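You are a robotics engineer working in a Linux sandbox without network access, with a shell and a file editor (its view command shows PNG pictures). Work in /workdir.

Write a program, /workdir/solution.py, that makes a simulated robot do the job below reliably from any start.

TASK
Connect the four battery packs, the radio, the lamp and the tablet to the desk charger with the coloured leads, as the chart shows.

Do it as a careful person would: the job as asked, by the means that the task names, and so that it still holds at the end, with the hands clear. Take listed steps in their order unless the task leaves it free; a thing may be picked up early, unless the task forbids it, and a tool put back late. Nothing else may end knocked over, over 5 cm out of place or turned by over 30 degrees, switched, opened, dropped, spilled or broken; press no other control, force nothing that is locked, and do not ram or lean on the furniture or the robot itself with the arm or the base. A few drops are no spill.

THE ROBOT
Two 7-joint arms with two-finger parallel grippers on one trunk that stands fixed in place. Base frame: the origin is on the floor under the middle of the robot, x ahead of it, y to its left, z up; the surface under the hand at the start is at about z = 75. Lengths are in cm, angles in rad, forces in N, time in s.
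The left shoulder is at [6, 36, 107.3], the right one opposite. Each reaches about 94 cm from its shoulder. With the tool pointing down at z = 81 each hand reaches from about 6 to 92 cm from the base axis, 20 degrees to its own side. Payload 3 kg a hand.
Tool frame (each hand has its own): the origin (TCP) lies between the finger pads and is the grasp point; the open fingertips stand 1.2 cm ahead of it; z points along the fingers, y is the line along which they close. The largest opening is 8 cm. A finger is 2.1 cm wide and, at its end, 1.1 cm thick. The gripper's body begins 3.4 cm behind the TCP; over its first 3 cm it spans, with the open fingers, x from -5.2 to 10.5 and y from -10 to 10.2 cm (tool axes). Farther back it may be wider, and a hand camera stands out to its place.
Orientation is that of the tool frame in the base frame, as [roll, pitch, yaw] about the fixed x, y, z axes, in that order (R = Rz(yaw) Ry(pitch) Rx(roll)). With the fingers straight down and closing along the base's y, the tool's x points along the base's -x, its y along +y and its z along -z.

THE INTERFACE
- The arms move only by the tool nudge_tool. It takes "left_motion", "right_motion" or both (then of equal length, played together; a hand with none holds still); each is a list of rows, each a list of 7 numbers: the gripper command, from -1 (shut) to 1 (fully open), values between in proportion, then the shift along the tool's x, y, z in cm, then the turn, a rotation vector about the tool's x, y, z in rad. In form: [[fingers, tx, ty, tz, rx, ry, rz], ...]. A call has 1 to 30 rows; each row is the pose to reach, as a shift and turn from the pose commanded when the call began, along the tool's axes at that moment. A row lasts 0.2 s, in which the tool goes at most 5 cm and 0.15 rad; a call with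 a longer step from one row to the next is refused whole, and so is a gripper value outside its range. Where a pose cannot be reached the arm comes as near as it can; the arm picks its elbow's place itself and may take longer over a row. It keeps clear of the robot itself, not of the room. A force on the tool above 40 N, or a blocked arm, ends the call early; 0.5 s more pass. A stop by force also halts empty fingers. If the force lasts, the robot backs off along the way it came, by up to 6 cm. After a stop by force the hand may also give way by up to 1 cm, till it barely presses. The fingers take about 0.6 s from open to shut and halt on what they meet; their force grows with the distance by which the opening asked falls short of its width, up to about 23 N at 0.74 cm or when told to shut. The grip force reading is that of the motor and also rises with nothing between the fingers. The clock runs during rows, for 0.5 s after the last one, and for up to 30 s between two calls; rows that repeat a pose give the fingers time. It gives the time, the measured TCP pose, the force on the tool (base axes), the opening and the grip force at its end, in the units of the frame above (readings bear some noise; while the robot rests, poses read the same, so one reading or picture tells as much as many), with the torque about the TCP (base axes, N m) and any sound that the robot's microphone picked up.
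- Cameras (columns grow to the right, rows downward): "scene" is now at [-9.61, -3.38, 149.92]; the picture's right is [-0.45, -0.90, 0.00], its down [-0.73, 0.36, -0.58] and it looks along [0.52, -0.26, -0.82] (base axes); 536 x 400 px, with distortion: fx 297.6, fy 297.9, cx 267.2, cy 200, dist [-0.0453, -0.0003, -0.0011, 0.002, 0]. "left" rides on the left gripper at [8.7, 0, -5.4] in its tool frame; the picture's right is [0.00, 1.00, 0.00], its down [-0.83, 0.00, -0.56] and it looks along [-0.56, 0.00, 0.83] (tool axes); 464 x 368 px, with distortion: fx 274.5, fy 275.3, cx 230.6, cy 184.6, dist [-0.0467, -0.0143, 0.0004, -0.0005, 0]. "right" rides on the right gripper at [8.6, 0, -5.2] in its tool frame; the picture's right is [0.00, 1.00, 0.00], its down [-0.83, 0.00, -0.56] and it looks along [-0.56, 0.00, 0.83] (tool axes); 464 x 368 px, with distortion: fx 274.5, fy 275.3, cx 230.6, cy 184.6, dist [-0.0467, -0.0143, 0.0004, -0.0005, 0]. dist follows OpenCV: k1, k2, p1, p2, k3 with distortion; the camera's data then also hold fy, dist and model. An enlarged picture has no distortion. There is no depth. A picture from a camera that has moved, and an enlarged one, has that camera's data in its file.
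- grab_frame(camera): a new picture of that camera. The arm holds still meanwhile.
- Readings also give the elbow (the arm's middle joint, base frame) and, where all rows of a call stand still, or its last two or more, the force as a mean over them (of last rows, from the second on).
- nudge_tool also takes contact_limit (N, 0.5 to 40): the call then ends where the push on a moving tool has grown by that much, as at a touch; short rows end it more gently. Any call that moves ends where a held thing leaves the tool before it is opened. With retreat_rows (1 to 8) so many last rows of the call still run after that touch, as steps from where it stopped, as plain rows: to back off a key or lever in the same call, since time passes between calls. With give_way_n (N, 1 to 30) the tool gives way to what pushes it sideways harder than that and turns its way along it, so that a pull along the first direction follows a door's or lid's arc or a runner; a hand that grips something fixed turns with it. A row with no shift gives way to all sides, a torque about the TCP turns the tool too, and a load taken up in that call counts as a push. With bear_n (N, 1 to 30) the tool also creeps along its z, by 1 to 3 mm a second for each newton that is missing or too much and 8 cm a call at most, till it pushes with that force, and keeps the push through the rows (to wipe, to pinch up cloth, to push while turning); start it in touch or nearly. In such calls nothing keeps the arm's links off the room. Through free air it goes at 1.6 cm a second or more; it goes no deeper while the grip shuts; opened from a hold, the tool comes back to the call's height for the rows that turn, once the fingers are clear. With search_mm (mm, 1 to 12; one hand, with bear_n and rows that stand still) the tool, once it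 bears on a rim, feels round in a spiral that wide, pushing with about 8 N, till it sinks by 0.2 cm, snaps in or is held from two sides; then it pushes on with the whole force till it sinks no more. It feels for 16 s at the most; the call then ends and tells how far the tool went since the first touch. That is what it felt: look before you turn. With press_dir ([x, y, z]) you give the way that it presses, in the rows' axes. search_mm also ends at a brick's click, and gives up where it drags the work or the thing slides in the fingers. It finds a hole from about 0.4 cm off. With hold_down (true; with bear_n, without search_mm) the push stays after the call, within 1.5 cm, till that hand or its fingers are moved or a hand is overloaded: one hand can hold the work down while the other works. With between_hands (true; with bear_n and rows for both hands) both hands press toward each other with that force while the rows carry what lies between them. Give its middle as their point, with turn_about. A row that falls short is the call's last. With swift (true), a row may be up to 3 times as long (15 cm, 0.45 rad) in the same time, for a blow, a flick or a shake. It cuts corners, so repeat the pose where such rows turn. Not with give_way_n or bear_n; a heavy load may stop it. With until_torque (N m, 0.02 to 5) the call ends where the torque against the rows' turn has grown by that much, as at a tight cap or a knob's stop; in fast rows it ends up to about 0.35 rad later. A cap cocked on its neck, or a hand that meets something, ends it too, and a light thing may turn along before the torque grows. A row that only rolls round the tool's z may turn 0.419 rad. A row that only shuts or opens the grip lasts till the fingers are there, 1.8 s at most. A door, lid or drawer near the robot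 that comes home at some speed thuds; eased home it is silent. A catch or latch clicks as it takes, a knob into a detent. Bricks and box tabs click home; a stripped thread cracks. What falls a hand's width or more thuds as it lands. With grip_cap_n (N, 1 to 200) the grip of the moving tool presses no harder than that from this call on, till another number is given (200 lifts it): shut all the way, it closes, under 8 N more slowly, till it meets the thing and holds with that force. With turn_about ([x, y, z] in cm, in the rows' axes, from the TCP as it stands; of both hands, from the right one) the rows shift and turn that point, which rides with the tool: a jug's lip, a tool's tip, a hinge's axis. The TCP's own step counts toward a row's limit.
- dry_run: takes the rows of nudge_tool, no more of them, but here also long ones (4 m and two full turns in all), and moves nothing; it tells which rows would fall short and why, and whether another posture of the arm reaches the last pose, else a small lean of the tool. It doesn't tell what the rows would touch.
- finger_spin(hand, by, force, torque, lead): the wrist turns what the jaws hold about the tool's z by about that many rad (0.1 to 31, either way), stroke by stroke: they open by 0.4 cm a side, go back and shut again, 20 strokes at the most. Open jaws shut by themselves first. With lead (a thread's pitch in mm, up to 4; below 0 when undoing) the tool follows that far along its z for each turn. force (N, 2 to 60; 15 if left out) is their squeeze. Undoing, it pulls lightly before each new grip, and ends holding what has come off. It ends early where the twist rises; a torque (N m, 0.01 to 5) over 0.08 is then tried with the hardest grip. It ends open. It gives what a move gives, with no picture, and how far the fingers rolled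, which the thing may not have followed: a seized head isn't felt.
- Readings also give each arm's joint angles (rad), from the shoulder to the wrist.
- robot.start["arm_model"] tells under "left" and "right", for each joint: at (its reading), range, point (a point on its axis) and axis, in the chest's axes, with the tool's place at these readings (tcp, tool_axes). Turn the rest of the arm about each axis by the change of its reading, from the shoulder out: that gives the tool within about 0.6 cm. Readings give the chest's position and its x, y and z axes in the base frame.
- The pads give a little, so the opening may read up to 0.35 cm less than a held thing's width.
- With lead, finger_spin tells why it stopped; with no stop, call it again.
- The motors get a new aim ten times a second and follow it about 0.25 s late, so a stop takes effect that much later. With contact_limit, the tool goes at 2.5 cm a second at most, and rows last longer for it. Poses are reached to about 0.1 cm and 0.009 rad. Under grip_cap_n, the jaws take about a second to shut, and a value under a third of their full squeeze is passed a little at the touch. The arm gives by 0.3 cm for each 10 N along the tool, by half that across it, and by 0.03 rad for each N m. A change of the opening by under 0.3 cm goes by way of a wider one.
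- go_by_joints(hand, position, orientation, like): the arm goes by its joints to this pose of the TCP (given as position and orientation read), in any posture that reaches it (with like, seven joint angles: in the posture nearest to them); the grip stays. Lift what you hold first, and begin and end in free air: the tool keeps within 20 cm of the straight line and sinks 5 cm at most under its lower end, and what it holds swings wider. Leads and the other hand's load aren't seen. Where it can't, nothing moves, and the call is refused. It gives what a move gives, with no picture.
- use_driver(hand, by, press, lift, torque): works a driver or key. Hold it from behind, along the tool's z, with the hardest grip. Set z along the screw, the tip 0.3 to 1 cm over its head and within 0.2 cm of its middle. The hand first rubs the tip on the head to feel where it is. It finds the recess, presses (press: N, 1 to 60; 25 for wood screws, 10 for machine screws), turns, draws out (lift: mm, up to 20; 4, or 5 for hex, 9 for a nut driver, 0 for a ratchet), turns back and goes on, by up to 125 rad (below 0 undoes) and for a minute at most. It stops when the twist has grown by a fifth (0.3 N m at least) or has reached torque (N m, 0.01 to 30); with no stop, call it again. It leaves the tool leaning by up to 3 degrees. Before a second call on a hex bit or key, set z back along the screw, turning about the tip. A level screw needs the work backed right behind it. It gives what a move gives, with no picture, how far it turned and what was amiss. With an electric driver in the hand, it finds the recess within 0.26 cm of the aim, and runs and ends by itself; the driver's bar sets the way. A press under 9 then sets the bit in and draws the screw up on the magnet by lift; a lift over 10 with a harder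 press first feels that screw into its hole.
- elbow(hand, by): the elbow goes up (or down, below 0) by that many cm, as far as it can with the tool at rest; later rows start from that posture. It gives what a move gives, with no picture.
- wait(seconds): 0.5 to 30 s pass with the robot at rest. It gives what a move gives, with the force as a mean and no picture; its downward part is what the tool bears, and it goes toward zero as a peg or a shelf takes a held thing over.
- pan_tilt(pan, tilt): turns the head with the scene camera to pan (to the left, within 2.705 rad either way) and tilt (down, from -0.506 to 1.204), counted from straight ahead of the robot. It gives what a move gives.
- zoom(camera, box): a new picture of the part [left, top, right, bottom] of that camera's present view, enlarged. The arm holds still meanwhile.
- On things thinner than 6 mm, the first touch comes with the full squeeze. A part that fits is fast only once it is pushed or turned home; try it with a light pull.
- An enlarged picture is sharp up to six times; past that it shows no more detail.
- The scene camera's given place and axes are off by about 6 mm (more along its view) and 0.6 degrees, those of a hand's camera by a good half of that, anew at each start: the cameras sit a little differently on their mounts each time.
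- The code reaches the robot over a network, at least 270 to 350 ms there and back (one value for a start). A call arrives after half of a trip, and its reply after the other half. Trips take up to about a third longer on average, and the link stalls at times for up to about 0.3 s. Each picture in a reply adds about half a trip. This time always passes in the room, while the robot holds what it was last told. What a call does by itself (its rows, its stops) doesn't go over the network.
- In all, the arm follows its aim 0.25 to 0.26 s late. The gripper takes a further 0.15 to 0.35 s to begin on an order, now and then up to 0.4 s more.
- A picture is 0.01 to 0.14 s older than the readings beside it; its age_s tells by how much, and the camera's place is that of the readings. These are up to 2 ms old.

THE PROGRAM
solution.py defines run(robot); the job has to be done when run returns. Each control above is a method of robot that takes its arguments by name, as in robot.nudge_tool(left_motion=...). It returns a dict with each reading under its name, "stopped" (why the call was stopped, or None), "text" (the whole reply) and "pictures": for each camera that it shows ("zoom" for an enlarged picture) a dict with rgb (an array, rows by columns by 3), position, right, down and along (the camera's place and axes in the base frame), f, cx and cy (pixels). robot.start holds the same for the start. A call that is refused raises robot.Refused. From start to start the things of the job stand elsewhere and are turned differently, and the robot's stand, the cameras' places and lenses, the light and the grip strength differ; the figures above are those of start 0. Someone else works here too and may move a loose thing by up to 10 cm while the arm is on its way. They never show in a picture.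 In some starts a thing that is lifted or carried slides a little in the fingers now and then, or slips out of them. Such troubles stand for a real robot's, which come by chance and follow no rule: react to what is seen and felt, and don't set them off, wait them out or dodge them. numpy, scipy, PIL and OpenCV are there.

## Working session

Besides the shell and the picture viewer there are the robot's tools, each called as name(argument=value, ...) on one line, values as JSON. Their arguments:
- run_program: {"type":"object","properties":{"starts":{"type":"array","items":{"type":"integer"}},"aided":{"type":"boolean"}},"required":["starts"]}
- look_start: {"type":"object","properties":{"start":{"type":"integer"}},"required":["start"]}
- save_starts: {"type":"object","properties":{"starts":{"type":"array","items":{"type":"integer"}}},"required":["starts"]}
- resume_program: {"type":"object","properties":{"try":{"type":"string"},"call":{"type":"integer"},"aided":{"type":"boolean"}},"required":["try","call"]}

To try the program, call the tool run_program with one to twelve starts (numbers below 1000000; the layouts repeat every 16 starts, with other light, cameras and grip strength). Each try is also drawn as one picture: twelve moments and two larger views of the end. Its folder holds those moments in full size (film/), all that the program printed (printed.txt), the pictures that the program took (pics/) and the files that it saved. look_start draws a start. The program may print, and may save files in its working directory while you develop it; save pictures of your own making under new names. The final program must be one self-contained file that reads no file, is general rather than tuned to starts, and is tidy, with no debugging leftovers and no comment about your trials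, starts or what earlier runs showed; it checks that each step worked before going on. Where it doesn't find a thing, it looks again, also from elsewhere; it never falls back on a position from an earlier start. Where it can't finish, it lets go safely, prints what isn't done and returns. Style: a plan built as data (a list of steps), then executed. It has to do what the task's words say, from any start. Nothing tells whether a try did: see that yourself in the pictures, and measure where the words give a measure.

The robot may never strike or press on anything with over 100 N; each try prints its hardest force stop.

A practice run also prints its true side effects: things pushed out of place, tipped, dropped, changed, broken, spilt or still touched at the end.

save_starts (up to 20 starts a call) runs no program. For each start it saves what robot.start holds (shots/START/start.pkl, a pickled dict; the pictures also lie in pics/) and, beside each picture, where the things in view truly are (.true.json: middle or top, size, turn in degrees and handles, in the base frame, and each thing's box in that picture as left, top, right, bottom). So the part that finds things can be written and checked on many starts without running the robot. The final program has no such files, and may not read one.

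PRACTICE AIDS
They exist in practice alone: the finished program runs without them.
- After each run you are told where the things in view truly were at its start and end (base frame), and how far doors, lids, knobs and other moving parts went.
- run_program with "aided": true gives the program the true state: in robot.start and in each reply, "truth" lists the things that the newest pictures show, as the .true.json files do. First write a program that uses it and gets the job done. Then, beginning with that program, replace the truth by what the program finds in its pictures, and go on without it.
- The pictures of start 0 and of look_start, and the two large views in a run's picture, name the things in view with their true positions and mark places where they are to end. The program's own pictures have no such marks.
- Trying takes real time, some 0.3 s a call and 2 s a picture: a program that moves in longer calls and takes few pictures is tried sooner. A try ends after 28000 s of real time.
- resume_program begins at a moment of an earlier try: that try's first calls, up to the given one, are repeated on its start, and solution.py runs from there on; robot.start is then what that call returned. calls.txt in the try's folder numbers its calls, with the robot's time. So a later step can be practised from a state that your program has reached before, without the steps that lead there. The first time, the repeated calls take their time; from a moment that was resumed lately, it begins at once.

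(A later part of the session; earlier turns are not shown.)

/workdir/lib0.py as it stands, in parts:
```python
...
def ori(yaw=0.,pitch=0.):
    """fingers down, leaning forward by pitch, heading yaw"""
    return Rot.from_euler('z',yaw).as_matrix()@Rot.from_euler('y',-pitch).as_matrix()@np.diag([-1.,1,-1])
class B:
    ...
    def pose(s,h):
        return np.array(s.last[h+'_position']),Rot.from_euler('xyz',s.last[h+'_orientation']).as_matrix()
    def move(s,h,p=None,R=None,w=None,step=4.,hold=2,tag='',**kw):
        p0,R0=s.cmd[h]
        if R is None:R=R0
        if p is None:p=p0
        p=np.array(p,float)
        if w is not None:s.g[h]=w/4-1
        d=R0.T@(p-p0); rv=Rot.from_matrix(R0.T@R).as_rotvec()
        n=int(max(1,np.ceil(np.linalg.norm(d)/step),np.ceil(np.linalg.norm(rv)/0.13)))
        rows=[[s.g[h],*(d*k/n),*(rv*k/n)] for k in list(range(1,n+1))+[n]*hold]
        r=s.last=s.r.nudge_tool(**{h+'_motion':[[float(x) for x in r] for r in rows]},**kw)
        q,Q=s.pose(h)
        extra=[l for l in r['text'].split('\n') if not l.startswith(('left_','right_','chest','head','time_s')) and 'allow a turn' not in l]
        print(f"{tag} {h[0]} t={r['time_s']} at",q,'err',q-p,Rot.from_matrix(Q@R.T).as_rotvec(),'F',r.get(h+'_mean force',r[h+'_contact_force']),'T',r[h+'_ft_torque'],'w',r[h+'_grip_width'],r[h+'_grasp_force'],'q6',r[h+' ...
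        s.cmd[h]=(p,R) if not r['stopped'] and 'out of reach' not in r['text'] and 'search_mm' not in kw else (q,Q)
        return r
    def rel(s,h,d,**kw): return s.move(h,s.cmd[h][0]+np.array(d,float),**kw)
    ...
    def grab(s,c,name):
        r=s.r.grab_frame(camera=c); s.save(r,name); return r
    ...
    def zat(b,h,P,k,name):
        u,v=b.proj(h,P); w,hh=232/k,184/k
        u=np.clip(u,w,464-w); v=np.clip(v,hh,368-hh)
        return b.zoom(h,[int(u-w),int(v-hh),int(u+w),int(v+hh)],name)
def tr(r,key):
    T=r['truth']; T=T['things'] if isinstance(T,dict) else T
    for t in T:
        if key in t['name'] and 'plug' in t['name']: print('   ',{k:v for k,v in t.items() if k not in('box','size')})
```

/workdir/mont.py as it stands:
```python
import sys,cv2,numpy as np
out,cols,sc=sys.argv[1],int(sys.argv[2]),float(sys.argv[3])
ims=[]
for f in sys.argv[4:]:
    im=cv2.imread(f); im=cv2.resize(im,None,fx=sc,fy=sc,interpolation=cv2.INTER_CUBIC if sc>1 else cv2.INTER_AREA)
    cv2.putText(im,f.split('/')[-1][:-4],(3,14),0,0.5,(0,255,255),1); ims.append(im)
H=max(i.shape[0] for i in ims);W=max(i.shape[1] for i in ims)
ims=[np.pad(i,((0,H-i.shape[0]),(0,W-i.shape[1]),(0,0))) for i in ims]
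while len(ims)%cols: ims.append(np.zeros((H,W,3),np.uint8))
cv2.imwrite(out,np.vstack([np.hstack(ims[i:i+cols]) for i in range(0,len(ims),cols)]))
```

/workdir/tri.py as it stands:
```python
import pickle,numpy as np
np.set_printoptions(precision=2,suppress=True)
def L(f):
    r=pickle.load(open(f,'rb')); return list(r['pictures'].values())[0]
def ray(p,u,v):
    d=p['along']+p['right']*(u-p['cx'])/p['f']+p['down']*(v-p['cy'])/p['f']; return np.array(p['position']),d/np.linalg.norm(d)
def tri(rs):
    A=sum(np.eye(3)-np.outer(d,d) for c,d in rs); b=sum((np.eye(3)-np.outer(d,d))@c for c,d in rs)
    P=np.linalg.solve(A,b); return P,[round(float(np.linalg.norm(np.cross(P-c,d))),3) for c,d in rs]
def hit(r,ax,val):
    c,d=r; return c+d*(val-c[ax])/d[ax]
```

View /workdir/view/a.png

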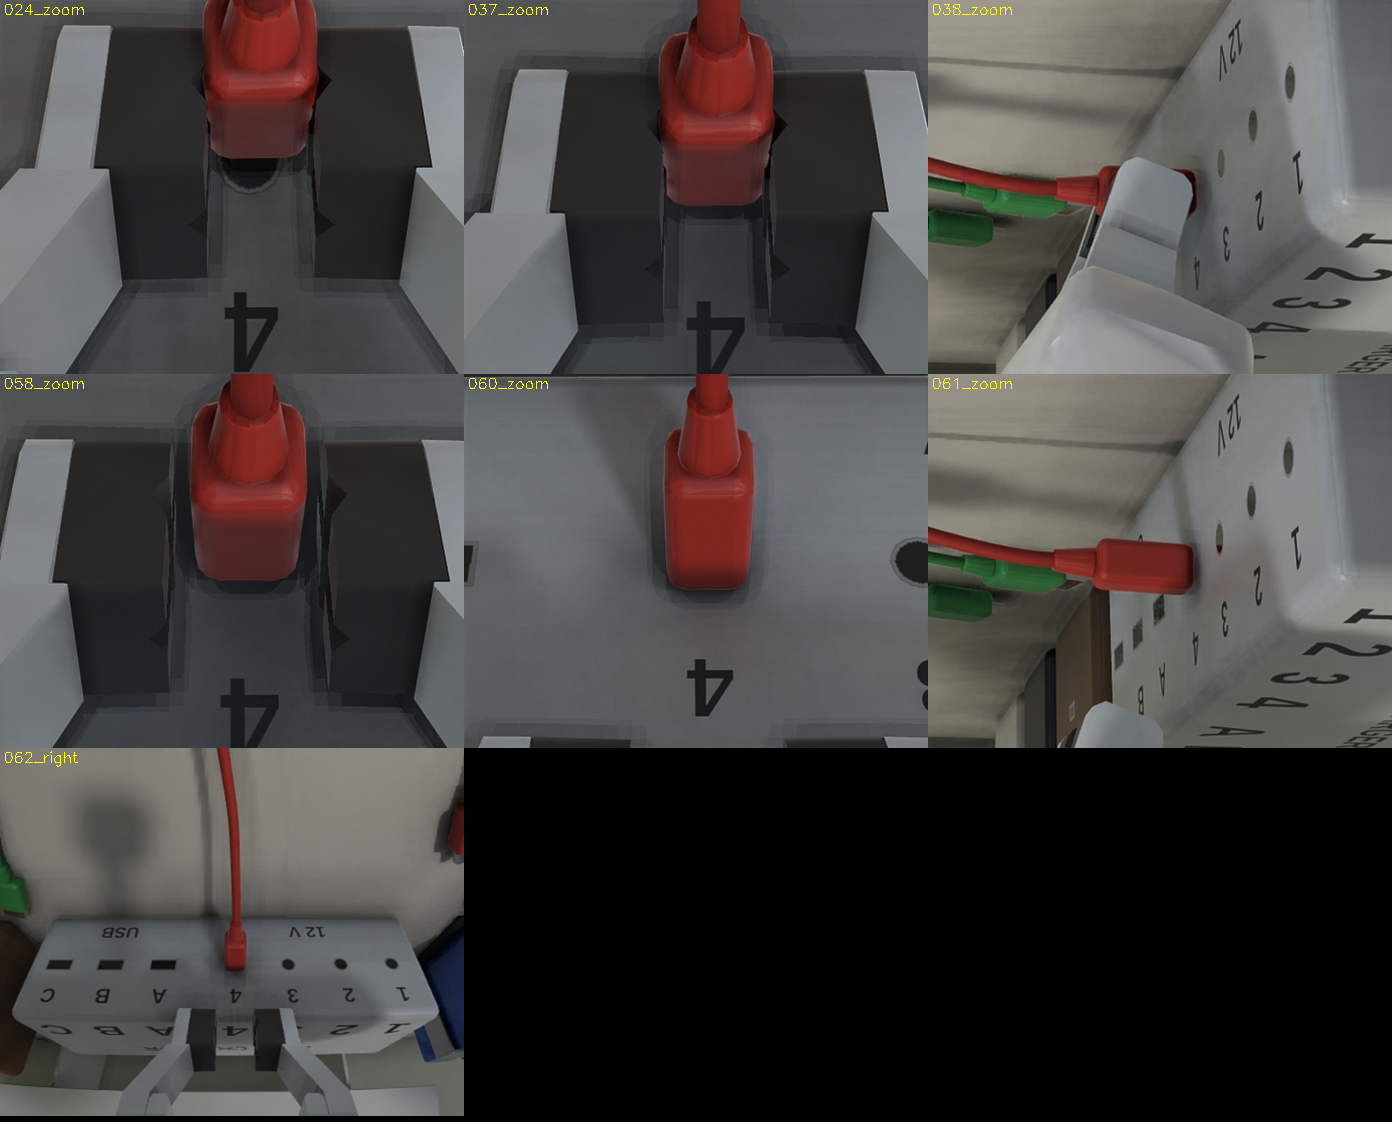

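```bash
cd /workdir; cat > kin.py <<'EOF'
import pickle,numpy as np
from scipy.spatial.transform import Rotation as Rot
from lib0 import ori
M=pickle.load(open('shots/0/start.pkl','rb'))['arm_model']
def fk(h,q):
    m=M[h]; R=np.eye(3); t=np.array([0,0,107.28]); J=[]
    for a,p,d in zip(m['axis'],m['point'],q-np.array(m['at'])):
        a=np.array(a);p=np.array(p); J.append((R@a,R@p+t))
        Q=Rot.from_rotvec(a*d).as_matrix(); t=t+R@(p-Q@p); R=R@Q
    P=R@np.array(m['tcp'])+t
    return P,R@np.array(m['tool_axes']).T,np.array([np.r_[np.cross(a,P-p),a] for a,p in J]).T
def ik(h,p,R):
    q=np.array(M[h]['at']);W=np.array([1,1,1,30,30,30])
    for i in range(80):
        P,Q,J=fk(h,q); e=np.r_[p-P,Rot.from_matrix(R@Q.T).as_rotvec()]*W
        J=J*W[:,None]; J[:,2]*=0.3
        dq=J.T@np.linalg.solve(J@J.T+1*np.eye(6),e); dq[2]*=.3; q=q+dq/max(1,np.abs(dq).max()/.2)
    return q,np.linalg.norm(e)
if __name__=='__main__':
  for th in (0.25,0.35,0.5,0.6):
    print(th)
    for x in (36,42,48,55,72):
        print(x,[ (lambda q,e:f'{q[3]:.2f}/{q[5]:.2f}'+('!' if e>.1 else ''))(*ik('right',np.array([x,y,76.6 if x<55 else 79.5]),ori(0,th))) for y in (-60,-50,-36,-20,0,12,24)])
EOF
python3 kin.py; python3 -c "
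from tri import *
D='runs/003_start0/'
names=['d00','d01','d10','d11','d20','d21','d30','d31','side']
def R(x,y,names=names):
    i=int(x//557)+3*int(y//449); return ray(L(D+names[i]+'.pkl'),(x%557)/1.2,(y%449)/1.2)
X=56.5
for n,x in zip('CBA4321',[622,694,766,862,934,1005,1076]): print(n,hit(R(x,598),0,X))
print('tablet',hit(R(117,147),0,X),'lamp',hit(R(350,147),0,X),hit(R(914,249),0,X),'radio',hit(R(1406,146),0,X),hit(R(291,693),0,X))
print('lamp base top',hit(R(350,180),0,X),'bottom',hit(R(350,100),0,X),'lamp top front',[hit(R(365,333),0,X+d) for d in (0,.5,1)],[hit(R(365,306),0,X+d) for d in (0,.5,1)])
print('lamp cyl foot',hit(R(353,195),2,80.4),hit(R(285,235),2,80.4),hit(R(422,235),2,80.4),'cap l/r',[(hit(R(275,370),2,z),hit(R(457,372),2,z),hit(R(365,333),2,z),hit(R(365,422),2,z)) for z in (85,86,87)])
print('radio top',hit(R(1406,243),0,X),hit(R(1406,100),0,X))
print('charger top',hit(R(862,655),0,X),hit(R(862,548),0,X))
print('tablet top',hit(R(117,205),0,X))
import pickle
P=pickle.load(open('shots/0/start.pkl','rb'))['pictures']
print('lamp cap',tri([ray(P['right'],475/2.5,605/2.5),R(365,380),ray(P['scene'],760/2.5,270/2.5),ray(L(D+'hand1.pkl'),498/1.2,(632-449)/1.2)]))
print('table right edge',hit(ray(P['right'],150/2.5,220/2.5),2,75),'wall base',hit(ray(P['right'],400/2.5,716/2.5),2,75))
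print('chart corner',tri([ray(P['right'],560/2.5,673/2.5),ray(P['scene'],700/2.5,262/2.5)]))
"

```

```text
0.25
36 ['2.58/0.12', '2.65/0.11', '3.05/-0.54', '2.88/-0.42', '2.42/0.25', '2.14/0.38', '1.74/0.58']
42 ['2.49/0.07', '2.51/0.01', '2.90/-0.38', '2.52/0.04', '2.33/0.23', '2.04/0.39', '1.62/0.60']
48 ['2.42/0.04', '2.54/-0.17', '2.73/-0.25', '2.47/-0.08', '2.22/0.23', '1.91/0.41', '1.47/0.65']
55 ['2.32/0.14', '2.46/0.03', '2.55/-0.05', '2.42/0.06', '2.08/0.32', '1.76/0.50', '1.26/0.76']
72 ['1.75/0.39', '1.88/0.31', '1.95/0.27', '1.86/0.33', '1.48/0.56', '0.98/0.81', '0.43/1.03!']
0.35
36 ['2.58/0.23', '2.67/0.23', '3.06/-0.74', '2.90/-0.61', '2.40/0.34', '2.13/0.44', '1.74/0.60']
42 ['2.45/0.16', '2.51/0.13', '2.92/-0.57', '2.78/-0.45', '2.30/0.29', '2.03/0.41', '1.63/0.60']
48 ['2.34/0.09', '2.35/0.03', '2.76/-0.43', '2.36/0.04', '2.19/0.25', '1.92/0.41', '1.49/0.62']
55 ['2.29/0.08', '2.38/-0.07', '2.59/-0.22', '2.35/-0.01', '2.09/0.28', '1.78/0.46', '1.31/0.70']
72 ['1.80/0.26', '1.93/0.16', '2.00/0.11', '1.91/0.19', '1.54/0.44', '1.09/0.68', '0.47/0.92!']
0.5
36 ['2.61/0.40', '2.74/0.42', '3.05/-1.06', '2.90/-0.88', '2.41/0.51', '2.12/0.56', '1.73/0.68']
42 ['2.47/0.32', '2.58/0.32', '2.93/-0.86', '2.78/-0.76', '2.29/0.44', '2.02/0.52', '1.64/0.65']
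48 ['2.32/0.25', '2.40/0.23', '2.78/-0.69', '2.65/-0.60', '2.17/0.37', '1.91/0.47', '1.51/0.63']
55 ['2.20/0.15', '2.23/0.07', '2.63/-0.47', '2.24/0.09', '2.06/0.31', '1.79/0.46', '1.35/0.66']
72 ['1.82/0.10', '1.96/-0.04', '2.07/-0.13', '1.94/-0.02', '1.58/0.31', '1.19/0.54', '0.59/0.80!']
0.6
36 ['2.64/0.52', '2.79/0.58', '3.02/-1.26', '2.88/-1.08', '2.42/0.66', '2.12/0.67', '1.73/0.76']
42 ['2.50/0.45', '2.62/0.46', '2.91/-1.05', '2.77/-0.92', '2.31/0.56', '2.02/0.61', '1.64/0.71']
48 ['2.35/0.37', '2.45/0.36', '2.78/-0.87', '2.64/-0.79', '2.18/0.48', '1.91/0.55', '1.52/0.67']
55 ['2.20/0.25', '2.26/0.20', '2.64/-0.64', '2.24/0.18', '2.05/0.38', '1.79/0.50', '1.37/0.66']
72 ['1.77/0.05', '1.93/-0.21', '2.09/-0.28', '1.98/-0.19', '1.58/0.27', '1.23/0.49', '0.34/0.85!']
C [ 56.5  -32.46  78.59]
B [ 56.5  -29.65  78.6 ]
A [ 56.5  -26.84  78.6 ]
4 [ 56.5 -23.1  78.6]
3 [ 56.5  -20.29  78.6 ]
2 [ 56.5  -17.52  78.6 ]
1 [ 56.5  -14.76  78.61]
tablet [ 56.5  -60.33  78.59] lamp [ 56.5  -51.27  78.59] [ 56.5 -51.3  78.4] radio [ 56.5  -41.56  78.53] [ 56.5  -41.6   78.35]
lamp base top [ 56.5  -51.44  80.35] bottom [ 56.5  -50.98  75.66] lamp top front [array([ 56.5 , -51.6 ,  86.41]), array([ 57.  , -51.52,  86.09]), array([ 57.5 , -51.45,  85.78])] [array([ 56.5 , -51.5 ,  85.53]), array([ 57.  , -51.42,  85.19]), array([ 57.5 , -51.34,  84.86])]
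lamp cyl foot [ 57.23 -51.28  80.4 ] [ 59.47 -53.79  80.4 ] [ 59.47 -48.43  80.4 ] cap l/r [(array([ 60.95, -54.19,  85.  ]), array([ 61.08, -47.88,  85.  ]), array([ 58.74, -51.26,  85.  ]), array([ 64.53, -50.8 ,  85.  ])), (array([ 59.17, -54.19,  86.  ]), array([ 59.29, -48.41,  86.  ]), array([ 57.15, -51.5 ,  86.  ]), array([ 62.46, -51.08,  86.  ])), (array([ 57.39, -54.19,  87.  ]), array([ 57.49, -48.93,  87.  ]), array([ 55.55, -51.74,  87.  ]), array([ 60.38, -51.36,  87.  ]))]
radio top [ 56.5  -41.63  83.26] [ 56.5  -41.52  75.63]
charger top [ 56.5  -23.18  81.56] [ 56.5  -23.01  75.42]
tablet top [ 56.5  -59.73  81.56]
lamp cap (array([ 59.22, -51.18,  86.38]), [0.413, 0.203, 0.167, 0.115])
table right edge [ 43.37 -67.71  75.  ] wall base [ 84.78 -60.81  75.  ]
chart corner (array([ 67.5 , -46.68,  83.93]), [0.313, 0.313])
```

```bash
cd /workdir; python3 -c "
from tri import *
P=pickle.load(open('shots/0/start.pkl','rb'))['pictures']['right']
import cv2
def r(u,v):
    x,y=cv2.undistortPoints(np.array([[[u/2.5,v/2.5]]]),np.array([[P['f'],0,P['cx']],[0,P['fy'],P['cy']],[0,0,1]]),P['dist'])[0,0]
    return hit(ray(P,P['cx']+x*P['f'],P['cy']+y*P['f']),2,75.6)
for n,a,b in [('purple flat',(368,198),(383,165)),('purple small',(281,146),(293,115)),('orange flat',(551,267),(566,238)),('orange small',(469,228),(481,198)),('green flat',(740,409),(756,383))]:
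    A,B=r(*a),r(*b); print(n,A,np.degrees(np.arctan2(*(A-B)[1::-1])))
"
sed -i "s/'q6',r\[h+'_joint angles'\]\[5\]/'q',np.round(r[h+'_joint angles'],2).tolist()/" lib0.py
cat >> lib0.py <<'EOF'
def pick(b,P,yaw,th,back=0.5,w=3.2,h='right'):
    a=np.array([np.cos(yaw),np.sin(yaw),0]); P=np.array([P[0],P[1],75.5])-back*a
    b.move(h,P+[0,0,9],ori(yaw,th),w=w,tag='over')
    b.move(h,P+[0,0,2.0],step=1.5)
    b.move(h,P+[0,0,0.5],contact_limit=2,step=0.2,tag='down')
    b.rel(h,[0,0,0.1],step=.1)
    b.move(h,w=0,hold=4,tag='shut')
    z=b.pose(h)[0][2]
    b.rel(h,[-1,0,4],step=1)
    return z
def search(b,h='right',mm=4,n=18):
    R=b.cmd[h][1]
    return b.move(h,hold=2,bear_n=n,search_mm=mm,press_dir=[float(x) for x in R.T@np.array([1,0,0])],tag='search')
EOF
sed -i 's/e\[:200\]/e[:300]/' lib0.py
(cat lib0.py; cat <<'EOF'
def run(robot):
    b=B(robot); h='right'; th=0.35
    b.move('left',[44,14,100],ori(-1.3,0.4))
    b.move('left',[48,-2,90],ori(-1.45,0.55))
    z=pick(b,[53.9,-35.75],0.,th,back=0.6,w=3.4); dz=z-75.45
    tr(b.zat(h,b.pose(h)[0],3,'a0'),'green')
    for dy,d in [(0,0),(.2,0),(0,.2),(0,-.2),(.35,.2),(-.3,-.3)]:
        b.move(h,[53.0,-32.5+dy,78.55+dz+d],ori(0,th),step=.6,tag=f'pre {dy} {d}')
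        r=b.rel(h,[2.4,0,0],step=0.2,contact_limit=5,tag='push')
        r=search(b)
        tr(b.zat(h,b.pose(h)[0],3,'a1'),'green f')
        if dy==-.3: break
        r=b.rel(h,[-1.8,0,0],step=0.2,tag='out')
    r=b.move(h,w=2.0,hold=4)
    r=b.rel(h,[-1,0,4],step=1)
    tr(b.zat(h,[55.5,-32.5,78.5],3,'a4'),'green')
EOF
) > solution.py
```

```text
purple flat [ 42.02 -56.2   75.6 ] -32.35761304034139
purple small [ 39.48 -60.1   75.6 ] -32.74376270229542
orange flat [ 45.62 -47.05  75.6 ] -27.822972680083858
orange small [ 43.57 -51.22  75.6 ] -26.02353369667567
green flat [ 54.25 -35.89  75.6 ] -22.161064441300592
```

run_program(starts=[0], aided=true)

```text
start 0: the program ran to its end; ended at 137 s after 41 calls; force stops 0; side effects: none; picture: runs/007_start0/film.png
truly, at the start (base frame, cm): yellow charging lead middle [34.5, 1.0, 75.2]; yellow barrel plug middle [46.7, 2.2, 75.5], turned -95.0 degrees; yellow barrel plug middle [46.3, -2.6, 75.5], turned -95.0 degrees; black charging lead middle [41.4, -8.7, 75.2]; black barrel plug middle [52.7, -3.7, 75.5], turned -77.0 degrees; black barrel plug middle [53.8, -8.4, 75.5], turned -77.0 degrees; red charging lead middle [37.9, -17.7, 75.2]; red barrel plug middle [49.4, -13.0, 75.5], turned -79.0 degrees; red barrel plug middle [50.1, -17.8, 75.5], turned -80.0 degrees; blue charging lead middle [32.5, -24.7, 75.3]; blue barrel plug middle [44.0, -26.0, 75.5], turned -111.0 degrees; blue barrel plug middle [44.0, -30.7, 75.5], turned -111.0 degrees; green charging lead middle [41.9, -33.6, 75.2]; green flat plug middle [54.1, -35.8, 75.4], turned -111.0 degrees; green small plug middle [52.2, -40.2, 75.4], turned -112.0 degrees; orange charging lead middle [33.3, -44.0,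 75.2]
truly, at the end (base frame, cm): yellow charging lead middle [34.5, 1.0, 75.2]; yellow barrel plug middle [46.7, 2.2, 75.5], turned -95.0 degrees; yellow barrel plug middle [46.3, -2.6, 75.5], turned -95.0 degrees; black charging lead middle [41.4, -8.7, 75.2]; black barrel plug middle [52.7, -3.7, 75.5], turned -77.0 degrees; black barrel plug middle [53.8, -8.4, 75.5], turned -77.0 degrees; red charging lead middle [37.9, -17.7, 75.2]; red barrel plug middle [49.4, -13.0, 75.5], turned -79.0 degrees; red barrel plug middle [50.1, -17.8, 75.5], turned -80.0 degrees; blue charging lead middle [32.5, -24.7, 75.3]; blue barrel plug middle [44.0, -26.0, 75.5], turned -111.0 degrees; blue barrel plug middle [44.0, -30.7, 75.5], turned -111.0 degrees; green charging lead middle [42.3, -33.6, 76.0]; green flat plug middle [55.3, -32.9, 78.6], turned -90.0 degrees; green small plug middle [52.2, -40.2, 75.4], turned -111.0 degrees; orange charging lead middle [33.3, -44.0, 75.2]
.51 22.6 q [0.21, 0.38, -0.11, 2.65, -0.02, -0.22, 0.13]  []
push r t=97.1 at [ 53.39 -32.12  79.88] err [-2.01  0.03 -0.01] [-0.002  0.008  0.003] F [-1.1, 0.0, 0.2] T [-0.01, 0.03, 0.0] w 1.51 22.9 q [0.2, 0.38, -0.11, 2.64, -0.02, -0.22, 0.13] stopped in row 5 (right hand): the force on the tool changed by as muc []
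search r t=114.2 at [ 54.35 -32.85  79.91] err [ 0.96 -0.73  0.03] [-0.015  0.017 -0.003] F [-7.98, -0.15, 0.61] T [0.07, -0.05, 0.02] w 1.51 23.2 q [0.21, 0.39, -0.13, 2.6, -0.01, -0.17, 0.11] stopped in row 3 (right hand): it sank and bears again, or is held fro ['the right tool went since the first touch: [0.92, -0.72, -0.03]', 'heard: snap']
    {'name': 'green flat plug', 'centre': [55.3, -32.9, 78.8], 'yaw': -90.0, 'tilt': 85, 'foot_top_z': [78.1, 79.4]}
out r t=117.8 at [ 52.51 -32.83  79.79] err [-0.04  0.02 -0.12] [-0.002  0.002 -0.001] F [-0.02, -0.08, 0.03] T [0.0, 0.01, 0.0] w 1.51 23.2 q [0.23, 0.37, -0.14, 2.66, -0.0, -0.2, 0.11]  ['heard: pop']
pre -0.3 -0.3 r t=119.5 at [ 52.97 -32.8   79.3 ] err [-0.03  0.   -0.09] [-0.003  0.004 -0.001] F [-0.26, 0.13, -0.1] T [-0.03, -0.05, 0.01] w 1.51 23.5 q [0.18, 0.4, -0.1, 2.65, -0.02, -0.25, 0.12]  []
push r t=121.3 at [ 53.4  -32.81  79.22] err [-2.   -0.01 -0.17] [-0.003  0.004 -0.001] F [-0.6, -0.5, -0.2] T [0.03, -0.02, 0.0] w 1.51 22.9 q [0.18, 0.41, -0.1, 2.63, -0.03, -0.24, 0.12] stopped in row 5 (right hand): the force on the tool changed by as muc []
search r t=131.9 at [ 54.35 -32.9   79.73] err [ 0.95 -0.09  0.51] [-0.003  0.02   0.007] F [-8.17, -0.16, 1.07] T [-0.04, 0.01, -0.04] w 1.51 22.8 q [0.16, 0.4, -0.09, 2.6, -0.03, -0.18, 0.11] stopped in row 3 (right hand): it sank and bears again, or is held fro ['the right tool went since the first touch: [0.9, -0.06, 0.55]', 'heard: snap']
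    {'name': 'green flat plug', 'centre': [55.3, -32.9, 78.6], 'yaw': -90.0, 'tilt': 89, 'foot_top_z': [78.1, 79.1]}
 r t=134.6 at [ 54.35 -32.9   79.73] err [0. 0. 0.] [0. 0. 0.] F [-0.12, -0.21, 0.04] T [-0.02, 0.0, 0.01] w 2.02 0.0 q [0.16, 0.4, -0.09, 2.6, -0.03, -0.18, 0.11]  []
 r t=136.9 at [ 53.31 -33.01  83.74] err [-0.04 -0.11  0.01] [0. 0. 0.] F [0.05, -0.14, 0.23] T [0.01, 0.05, -0.01] w 2.02 0.0 q [0.2, 0.24, -0.13, 2.67, -0.03, -0.09, 0.1]  []
    {'name': 'green flat plug', 'centre': [55.3, -32.9, 78.6], 'yaw': -90.0, 'tilt': 89, 'foot_top_z': [78.1, 79.1]}
    {'name': 'green small plug', 'centre': [52.2, -40.2, 75.4], 'yaw': -111.0, 'tilt': 90, 'foot_top_z': [75.0, 75.9]}
```

```bash
cd /workdir; cat runs/007_start0/printed.txt | sed -E 's/ err \[[^]]*\] \[[^]]*\]//; s/ T \[[^]]*\]//; s/ q \[[^]]*\]//' | cut -c1-400 | head -36;  python3 mont.py view/a.png 4 0.9 $(ls runs/007_start0/pics/*zoom.png)
```

```text
 l t=3.4 at [43.93 14.01 99.98] F [0.39, 0.24, -0.26] w 8.01 0.1  []
 l t=5.6 at [48.11 -2.11 89.83] F [0.1, -0.66, -0.15] w 8.01 0.0  []
over r t=8.2 at [ 53.27 -35.6   84.3 ] F [0.76, -0.06, -0.37] w 3.44 0.0  []
 r t=10.5 at [ 53.2  -35.74  77.56] F [0.15, -0.13, -0.24] w 3.44 0.0  []
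down r t=12.8 at [ 53.29 -35.76  76.49] F [-0.8, 0.6, -0.1] w 3.44 0.1 stopped in row 7 (right hand): the force on the tool changed by as muc []
 r t=14.2 at [ 53.3  -35.76  76.59] F [0.39, 0.33, 0.06] w 3.44 0.0  []
shut r t=16.4 at [ 53.3  -35.76  76.59] F [0.02, -0.05, 0.13] w 1.51 23.4  []
 r t=18.6 at [ 52.14 -35.96  80.47] F [0.1, -0.34, -0.34] w 1.51 23.1  []
    {'name': 'green flat plug', 'centre': [53.3, -36.0, 79.4], 'yaw': -90.0, 'tilt': 91, 'foot_top_z': [78.9, 79.9]}
    {'name': 'green small plug', 'centre': [52.2, -40.2, 75.4], 'yaw': -112.0, 'tilt': 90, 'foot_top_z': [75.0, 75.9]}
pre 0 0 r t=21.6 at [ 53.05 -32.48  79.71] F [-0.29, 0.33, -0.12] w 1.51 23.2  []
push r t=23.2 at [ 53.24 -32.46  79.7 ] F [-0.9, -0.2, -1.0] w 1.51 22.5 stopped in row 4 (right hand): the force on the tool changed by as muc []
search r t=40.6 at [ 53.29 -32.39  79.8 ] F [-7.91, -0.72, 0.15] w 1.51 23.1  ['the right tool went since the first touch: [0.05, 0.05, 0.11]']
    {'name': 'green flat plug', 'centre': [54.4, -32.4, 78.7], 'yaw': -90.0, 'tilt': 88, 'foot_top_z': [78.1, 79.2]}
out r t=44.1 at [ 51.84 -32.4   79.79] F [0.0, 0.29, -0.05] w 1.51 22.9  []
pre 0.2 0 r t=46.0 at [ 53.29 -32.33  79.74] F [-0.35, 0.35, -0.37] w 1.51 23.1  []
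push r t=47.3 at [ 53.28 -32.28  79.6 ] F [-0.8, 0.4, -0.2] w 1.51 23.2 stopped in row 3 (right hand): the force on the tool changed by as muc []
search r t=54.6 at [ 54.22 -32.81  79.77] F [-8.03, 0.08, 0.73] w 1.51 23.1 stopped in row 3 (right hand): it sank and bears again, or is held fro ['the right tool went since the first touch: [0.93, -0.54, 0.13]', 'heard: snap']
    {'name': 'green flat plug', 'centre': [55.3, -32.9, 78.6], 'yaw': -90.0, 'tilt': 88, 'foot_top_z': [78.1, 79.2]}
out r t=58.1 at [ 52.47 -32.88  79.74] F [-0.24, -0.02, -0.23] w 1.51 23.3  ['heard: pop']
pre 0 0.2 r t=59.7 at [ 53.02 -32.49  79.98] F [-0.02, 0.15, -0.07] w 1.51 22.6  []
push r t=61.2 at [ 53.27 -32.52  79.99] F [-0.5, -0.1, 0.2] w 1.51 23.0 stopped in row 4 (right hand): the force on the tool changed by as muc []
search r t=66.4 at [ 54.25 -32.83  79.87] F [-8.13, -0.18, 0.67] w 1.51 23.1 stopped in row 3 (right hand): it sank and bears again, or is held fro ['the right tool went since the first touch: [0.91, -0.25, -0.02]', 'heard: snap']
    {'name': 'green flat plug', 'centre': [55.3, -32.8, 78.7], 'yaw': -91.0, 'tilt': 86, 'foot_top_z': [78.1, 79.3]}
out r t=69.8 at [ 52.49 -32.78  79.81] F [0.14, -0.08, -0.13] w 1.51 23.2  ['heard: pop']
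pre 0 -0.2 r t=71.5 at [ 52.93 -32.47  79.46] F [0.2, 0.18, -0.09] w 1.51 22.9  []
push r t=73.1 at [ 53.3  -32.43  79.4 ] F [-1.0, -0.7, 0.0] w 1.51 23.6 stopped in row 4 (right hand): the force on the tool changed by as muc []
search r t=90.1 at [ 54.32 -32.79  80.05] F [-8.53, -0.53, 0.48] w 1.51 22.9 stopped in row 3 (right hand): it sank and bears again, or is held fro ['the right tool went since the first touch: [0.98, -0.4, 0.57]', 'heard: snap']
    {'name': 'green flat plug', 'centre': [55.3, -32.9, 78.9], 'yaw': -91.0, 'tilt': 81, 'foot_top_z': [78.0, 79.7]}
out r t=93.6 at [ 52.51 -32.79  80.02] F [0.08, 0.12, -0.4] w 1.51 22.7  ['heard: pop']
pre 0.35 0.2 r t=95.3 at [ 52.98 -32.09  79.92] F [0.05, 0.33, -0.11] w 1.51 22.6  []
push r t=97.1 at [ 53.39 -32.12  79.88] F [-1.1, 0.0, 0.2] w 1.51 22.9 stopped in row 5 (right hand): the force on the tool changed by as muc []
search r t=114.2 at [ 54.35 -32.85  79.91] F [-7.98, -0.15, 0.61] w 1.51 23.2 stopped in row 3 (right hand): it sank and bears again, or is held fro ['the right tool went since the first touch: [0.92, -0.72, -0.03]', 'heard: snap']
    {'name': 'green flat plug', 'centre': [55.3, -32.9, 78.8], 'yaw': -90.0, 'tilt': 85, 'foot_top_z': [78.1, 79.4]}
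out r t=117.8 at [ 52.51 -32.83  79.79] F [-0.02, -0.08, 0.03] w 1.51 23.2  ['heard: pop']
pre -0.3 -0.3 r t=119.5 at [ 52.97 -32.8   79.3 ] F [-0.26, 0.13, -0.1] w 1.51 23.5  []
```

View /workdir/view/a.png

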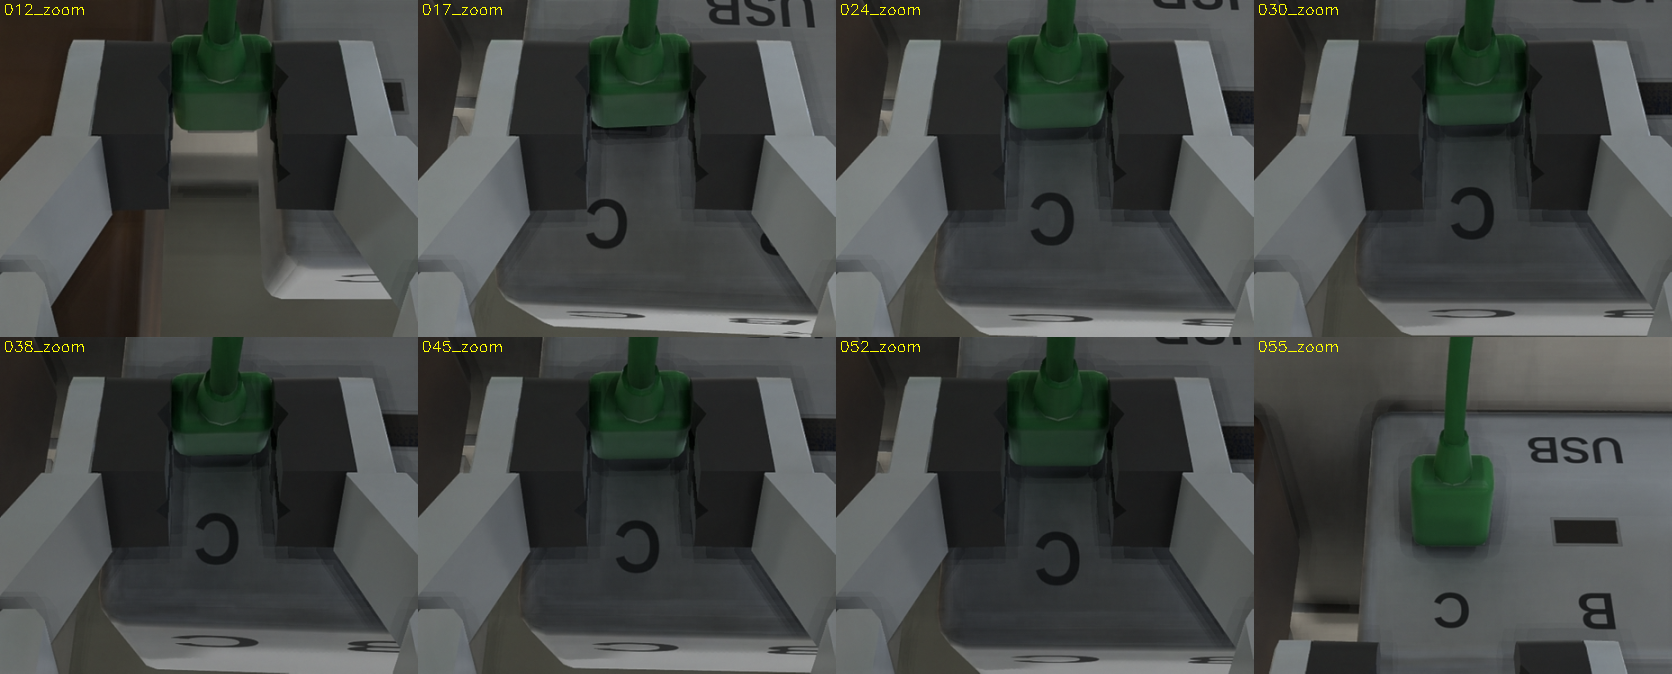

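```bash
cd /workdir; cat >> lib0.py <<'EOF'
def find(b,name,near,h='right'):
    b.move(h,[near[0]+3,near[1],90],ori(0,-0.2),tag='look')
    r=b.zat(h,[near[0],near[1],75.5],1.6,'find')
    T=r['truth']; T=T['things'] if isinstance(T,dict) else T
    t=[t for t in T if t['name'].startswith(name)][0]; print(t)
    return t['centre'],np.radians(t['yaw']+90)
def plug(b,name,near,y,th=0.35,back=0.5,zs=78.55,h='right',wide=2.0):
    P,yaw=find(b,name,near)
    z=pick(b,P,yaw,th,back=back); dz=z-75.45
    b.move(h,[52.6,y,zs+dz+2.5],ori(0,th),step=2)
    b.move(h,[52.8,y,zs+dz],step=.6,tag='pre')
    r=b.rel(h,[2.6,0,0],step=0.2,contact_limit=14,tag='push')
    if 'snap' not in r['text']: r=search(b)
    tr(b.zat(h,b.pose(h)[0],2.5,'a1'),name)
    b.zat('left',b.pose(h)[0]+[0,0,2],6,'a1')
    r=b.move(h,w=wide,hold=4,tag='open')
    r=b.rel(h,[-1,0,4],step=1,tag='up')
    tr(b.zat(h,[55.5,y,78.5],2,'a4'),'')
EOF
(cat lib0.py; cat <<'EOF'
def run(robot):
    b=B(robot); h='right'
    plug(b,'orange flat',[45,-47],-27.07)
    plug(b,'purple flat',[42,-56],-29.97)
    plug(b,'orange small',[43,-50],-51.3,wide=2.5)
EOF
) > solution.py
```

```text
(no output)
```

resume_program(try="007_start0", call=40, aided=true)

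```text
start 0: the program crashed; ended at 129 s after 2 calls; force stops 5, the hardest at 40 N; side effects: none; picture: runs/008_start0/film.png
truly, at the start (base frame, cm): yellow charging lead middle [34.5, 1.0, 75.2]; yellow barrel plug middle [46.7, 2.2, 75.5], turned -95.0 degrees; yellow barrel plug middle [46.3, -2.6, 75.5], turned -95.0 degrees; black charging lead middle [41.4, -8.7, 75.2]; black barrel plug middle [52.7, -3.7, 75.5], turned -77.0 degrees; black barrel plug middle [53.8, -8.4, 75.5], turned -77.0 degrees; red charging lead middle [37.9, -17.7, 75.2]; red barrel plug middle [49.4, -13.0, 75.5], turned -79.0 degrees; red barrel plug middle [50.1, -17.8, 75.5], turned -80.0 degrees; blue charging lead middle [32.5, -24.7, 75.3]; blue barrel plug middle [44.0, -26.0, 75.5], turned -111.0 degrees; blue barrel plug middle [44.0, -30.7, 75.5], turned -111.0 degrees; green charging lead middle [41.9, -33.6, 75.2]; green flat plug middle [54.1, -35.8, 75.4], turned -111.0 degrees; green small plug middle [52.2, -40.2, 75.4], turned -112.0 degrees; orange charging lead middle [33.3, -44.0, 75.2]
truly, at the end (base frame, cm): yellow charging lead middle [34.5, 1.0, 75.2]; yellow barrel plug middle [46.7, 2.2, 75.5], turned -95.0 degrees; yellow barrel plug middle [46.3, -2.6, 75.5], turned -95.0 degrees; black charging lead middle [41.4, -8.7, 75.2]; black barrel plug middle [52.7, -3.7, 75.5], turned -77.0 degrees; black barrel plug middle [53.8, -8.4, 75.5], turned -77.0 degrees; red charging lead middle [37.9, -17.7, 75.2]; red barrel plug middle [49.4, -13.0, 75.5], turned -79.0 degrees; red barrel plug middle [50.1, -17.8, 75.5], turned -80.0 degrees; blue charging lead middle [32.5, -24.7, 75.3]; blue barrel plug middle [44.0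, -26.0, 75.5], turned -111.0 degrees; blue barrel plug middle [44.0, -30.7, 75.5], turned -111.0 degrees; green charging lead middle [42.1, -33.6, 75.2]; green flat plug middle [54.6, -35.0, 75.4], turned -105.0 degrees; green small plug middle [52.2, -40.2, 75.4], turned -112.0 degrees; orange charging lead middle [33.3, -44.0, 75.2]
look r t=127.9 at [ 48.   -47.02  89.91] err [ 0.   -0.02 -0.09] [ 0.004 -0.001 -0.002] F [-0.76, -0.19, 0.3] T [-0.02, -0.04, 0.01] w 2.0 0.0 q [-0.68, 0.06, 0.44, 2.47, -0.09, 0.81, -0.17]  ['stops so far: 5, the hardest at 40 N']
Traceback (most recent call last):
  File "solution.py", line 83, in run
    plug(b,'orange flat',[45,-47],-27.07)
    ~~~~^^^^^^^^^^^^^^^^^^^^^^^^^^^^^^^^^
  File "solution.py", line 70, in plug
    P,yaw=find(b,name,near)
          ~~~~^^^^^^^^^^^^^
  File "solution.py", line 67, in find
    t=[t for t in T if t['name'].startswith(name)][0]; print(t)
      ~~~~~~~~~~~~~~~~~~~~~~~~~~~~~~~~~~~~~~~~~~~~^^^
IndexError: list index out of range
```

```bash
cd /workdir; cat runs/008_start0/printed.txt | sed -E 's/ err \[[^]]*\] \[[^]]*\]//; s/ T \[[^]]*\]//; s/ q \[[^]]*\]//' | cut -c1-300 | head -42;  python3 mont.py view/a.png 4 0.9 $(ls runs/008_start0/pics/*zoom.png | tail -12)
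```

```text
look r t=127.9 at [ 48.   -47.02  89.91] F [-0.76, -0.19, 0.3] w 2.0 0.0  ['stops so far: 5, the hardest at 40 N']
Traceback (most recent call last):
  File "solution.py", line 83, in run
    plug(b,'orange flat',[45,-47],-27.07)
    ~~~~^^^^^^^^^^^^^^^^^^^^^^^^^^^^^^^^^
  File "solution.py", line 70, in plug
    P,yaw=find(b,name,near)
          ~~~~^^^^^^^^^^^^^
  File "solution.py", line 67, in find
    t=[t for t in T if t['name'].startswith(name)][0]; print(t)
      ~~~~~~~~~~~~~~~~~~~~~~~~~~~~~~~~~~~~~~~~~~~~^^^
IndexError: list index out of range
```

View /workdir/view/a.png

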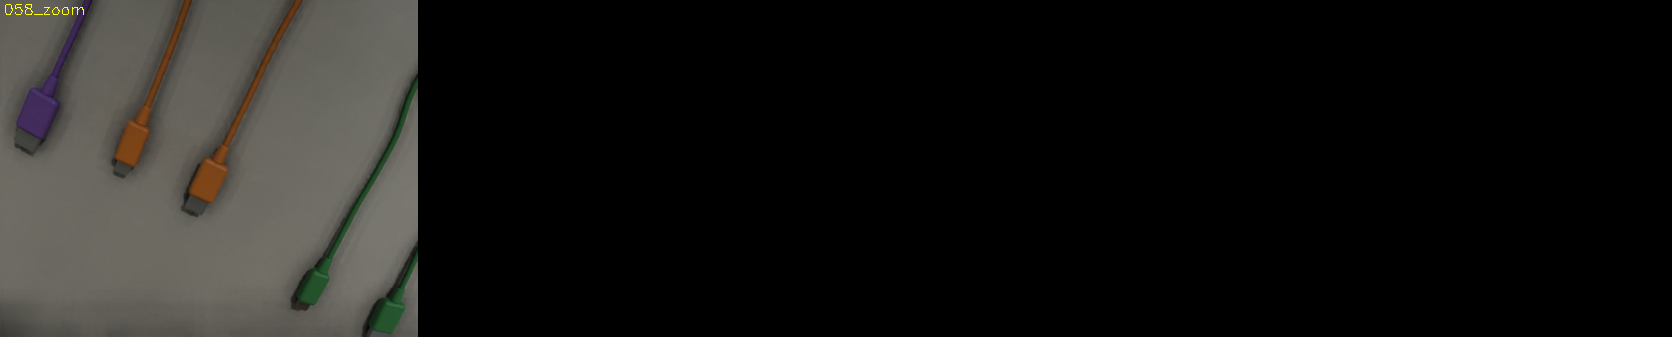

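```bash
cd /workdir; (cat lib0.py; cat <<'EOF'
def rough(p):
    im=p['rgb'].astype(float); r,g,bl=im[...,0],im[...,1],im[...,2]
    m=((bl>1.5*r)&(bl>1.3*g)&(bl>35)).astype(np.uint8)
    m=cv2.morphologyEx(m,cv2.MORPH_OPEN,np.ones((3,3)))
    m=cv2.morphologyEx(m,cv2.MORPH_CLOSE,np.ones((9,9)))
    n,lab,st,cen=cv2.connectedComponentsWithStats(m)
    k=1+np.argmax(st[1:,4]); v,u=np.nonzero(lab==k)
    xy=cv2.undistortPoints(np.c_[u,v].astype(float)[:,None],np.array([[p['f'],0,p['cx']],[0,p['fy'],p['cy']],[0,0,1]]),p['dist'])[:,0]
    d=p['along']+xy[:,:1]*p['right']+xy[:,1:]*p['down']
    P=p['position']+d*((75.5-p['position'][2])/d[:,2])[:,None]
    x=np.percentile(P[:,0],3); f=P[P[:,0]<x+2.5]
    return x-0.3,(np.percentile(f[:,1],3)+np.percentile(f[:,1],97))/2
def run(robot):
    b=B(robot); h='right'
    b.move('left',[38,0+b.pose('left')[0][1],110],ori())
    b.move('left',[30,48,108],ori())
    b.move(h,[42,-15,112],ori(0,0))
    p=b.grab(h,'over')['pictures'][h]
    X,Y=rough(p); print('ROUGH',X,Y); Y+=1.4
    b.move(h,[X-18,Y-28,104],ori(0,0.4)); b.grab(h,'chart')
    for i,y in enumerate([-3,-27,-51]):
        b.move(h,[X-6,Y+y,95],ori(0,-0.35)); b.grab(h,f'top{i}')
    for i,(y,yaw,th,x,z,k) in enumerate([(-54,0,0,-6,89,1.2),(-44,-.5,0,-9,91,1.2),(-24,0,.3,-9,83,1.2),(-24,-.7,0,-8,90,1.3),(-24,.7,0,-8,90,1.3),(-2,0,0,-6,89,1.5),(-8,.5,0.2,-9,86,1.3)]):
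        b.move(h,[X+x,Y+y,z],ori(yaw,th))
        b.zat(h,[X,Y+y-x*np.tan(yaw),78.5],k,f'sock{i}')
EOF
) > solution.py
```

```text
(no output)
```

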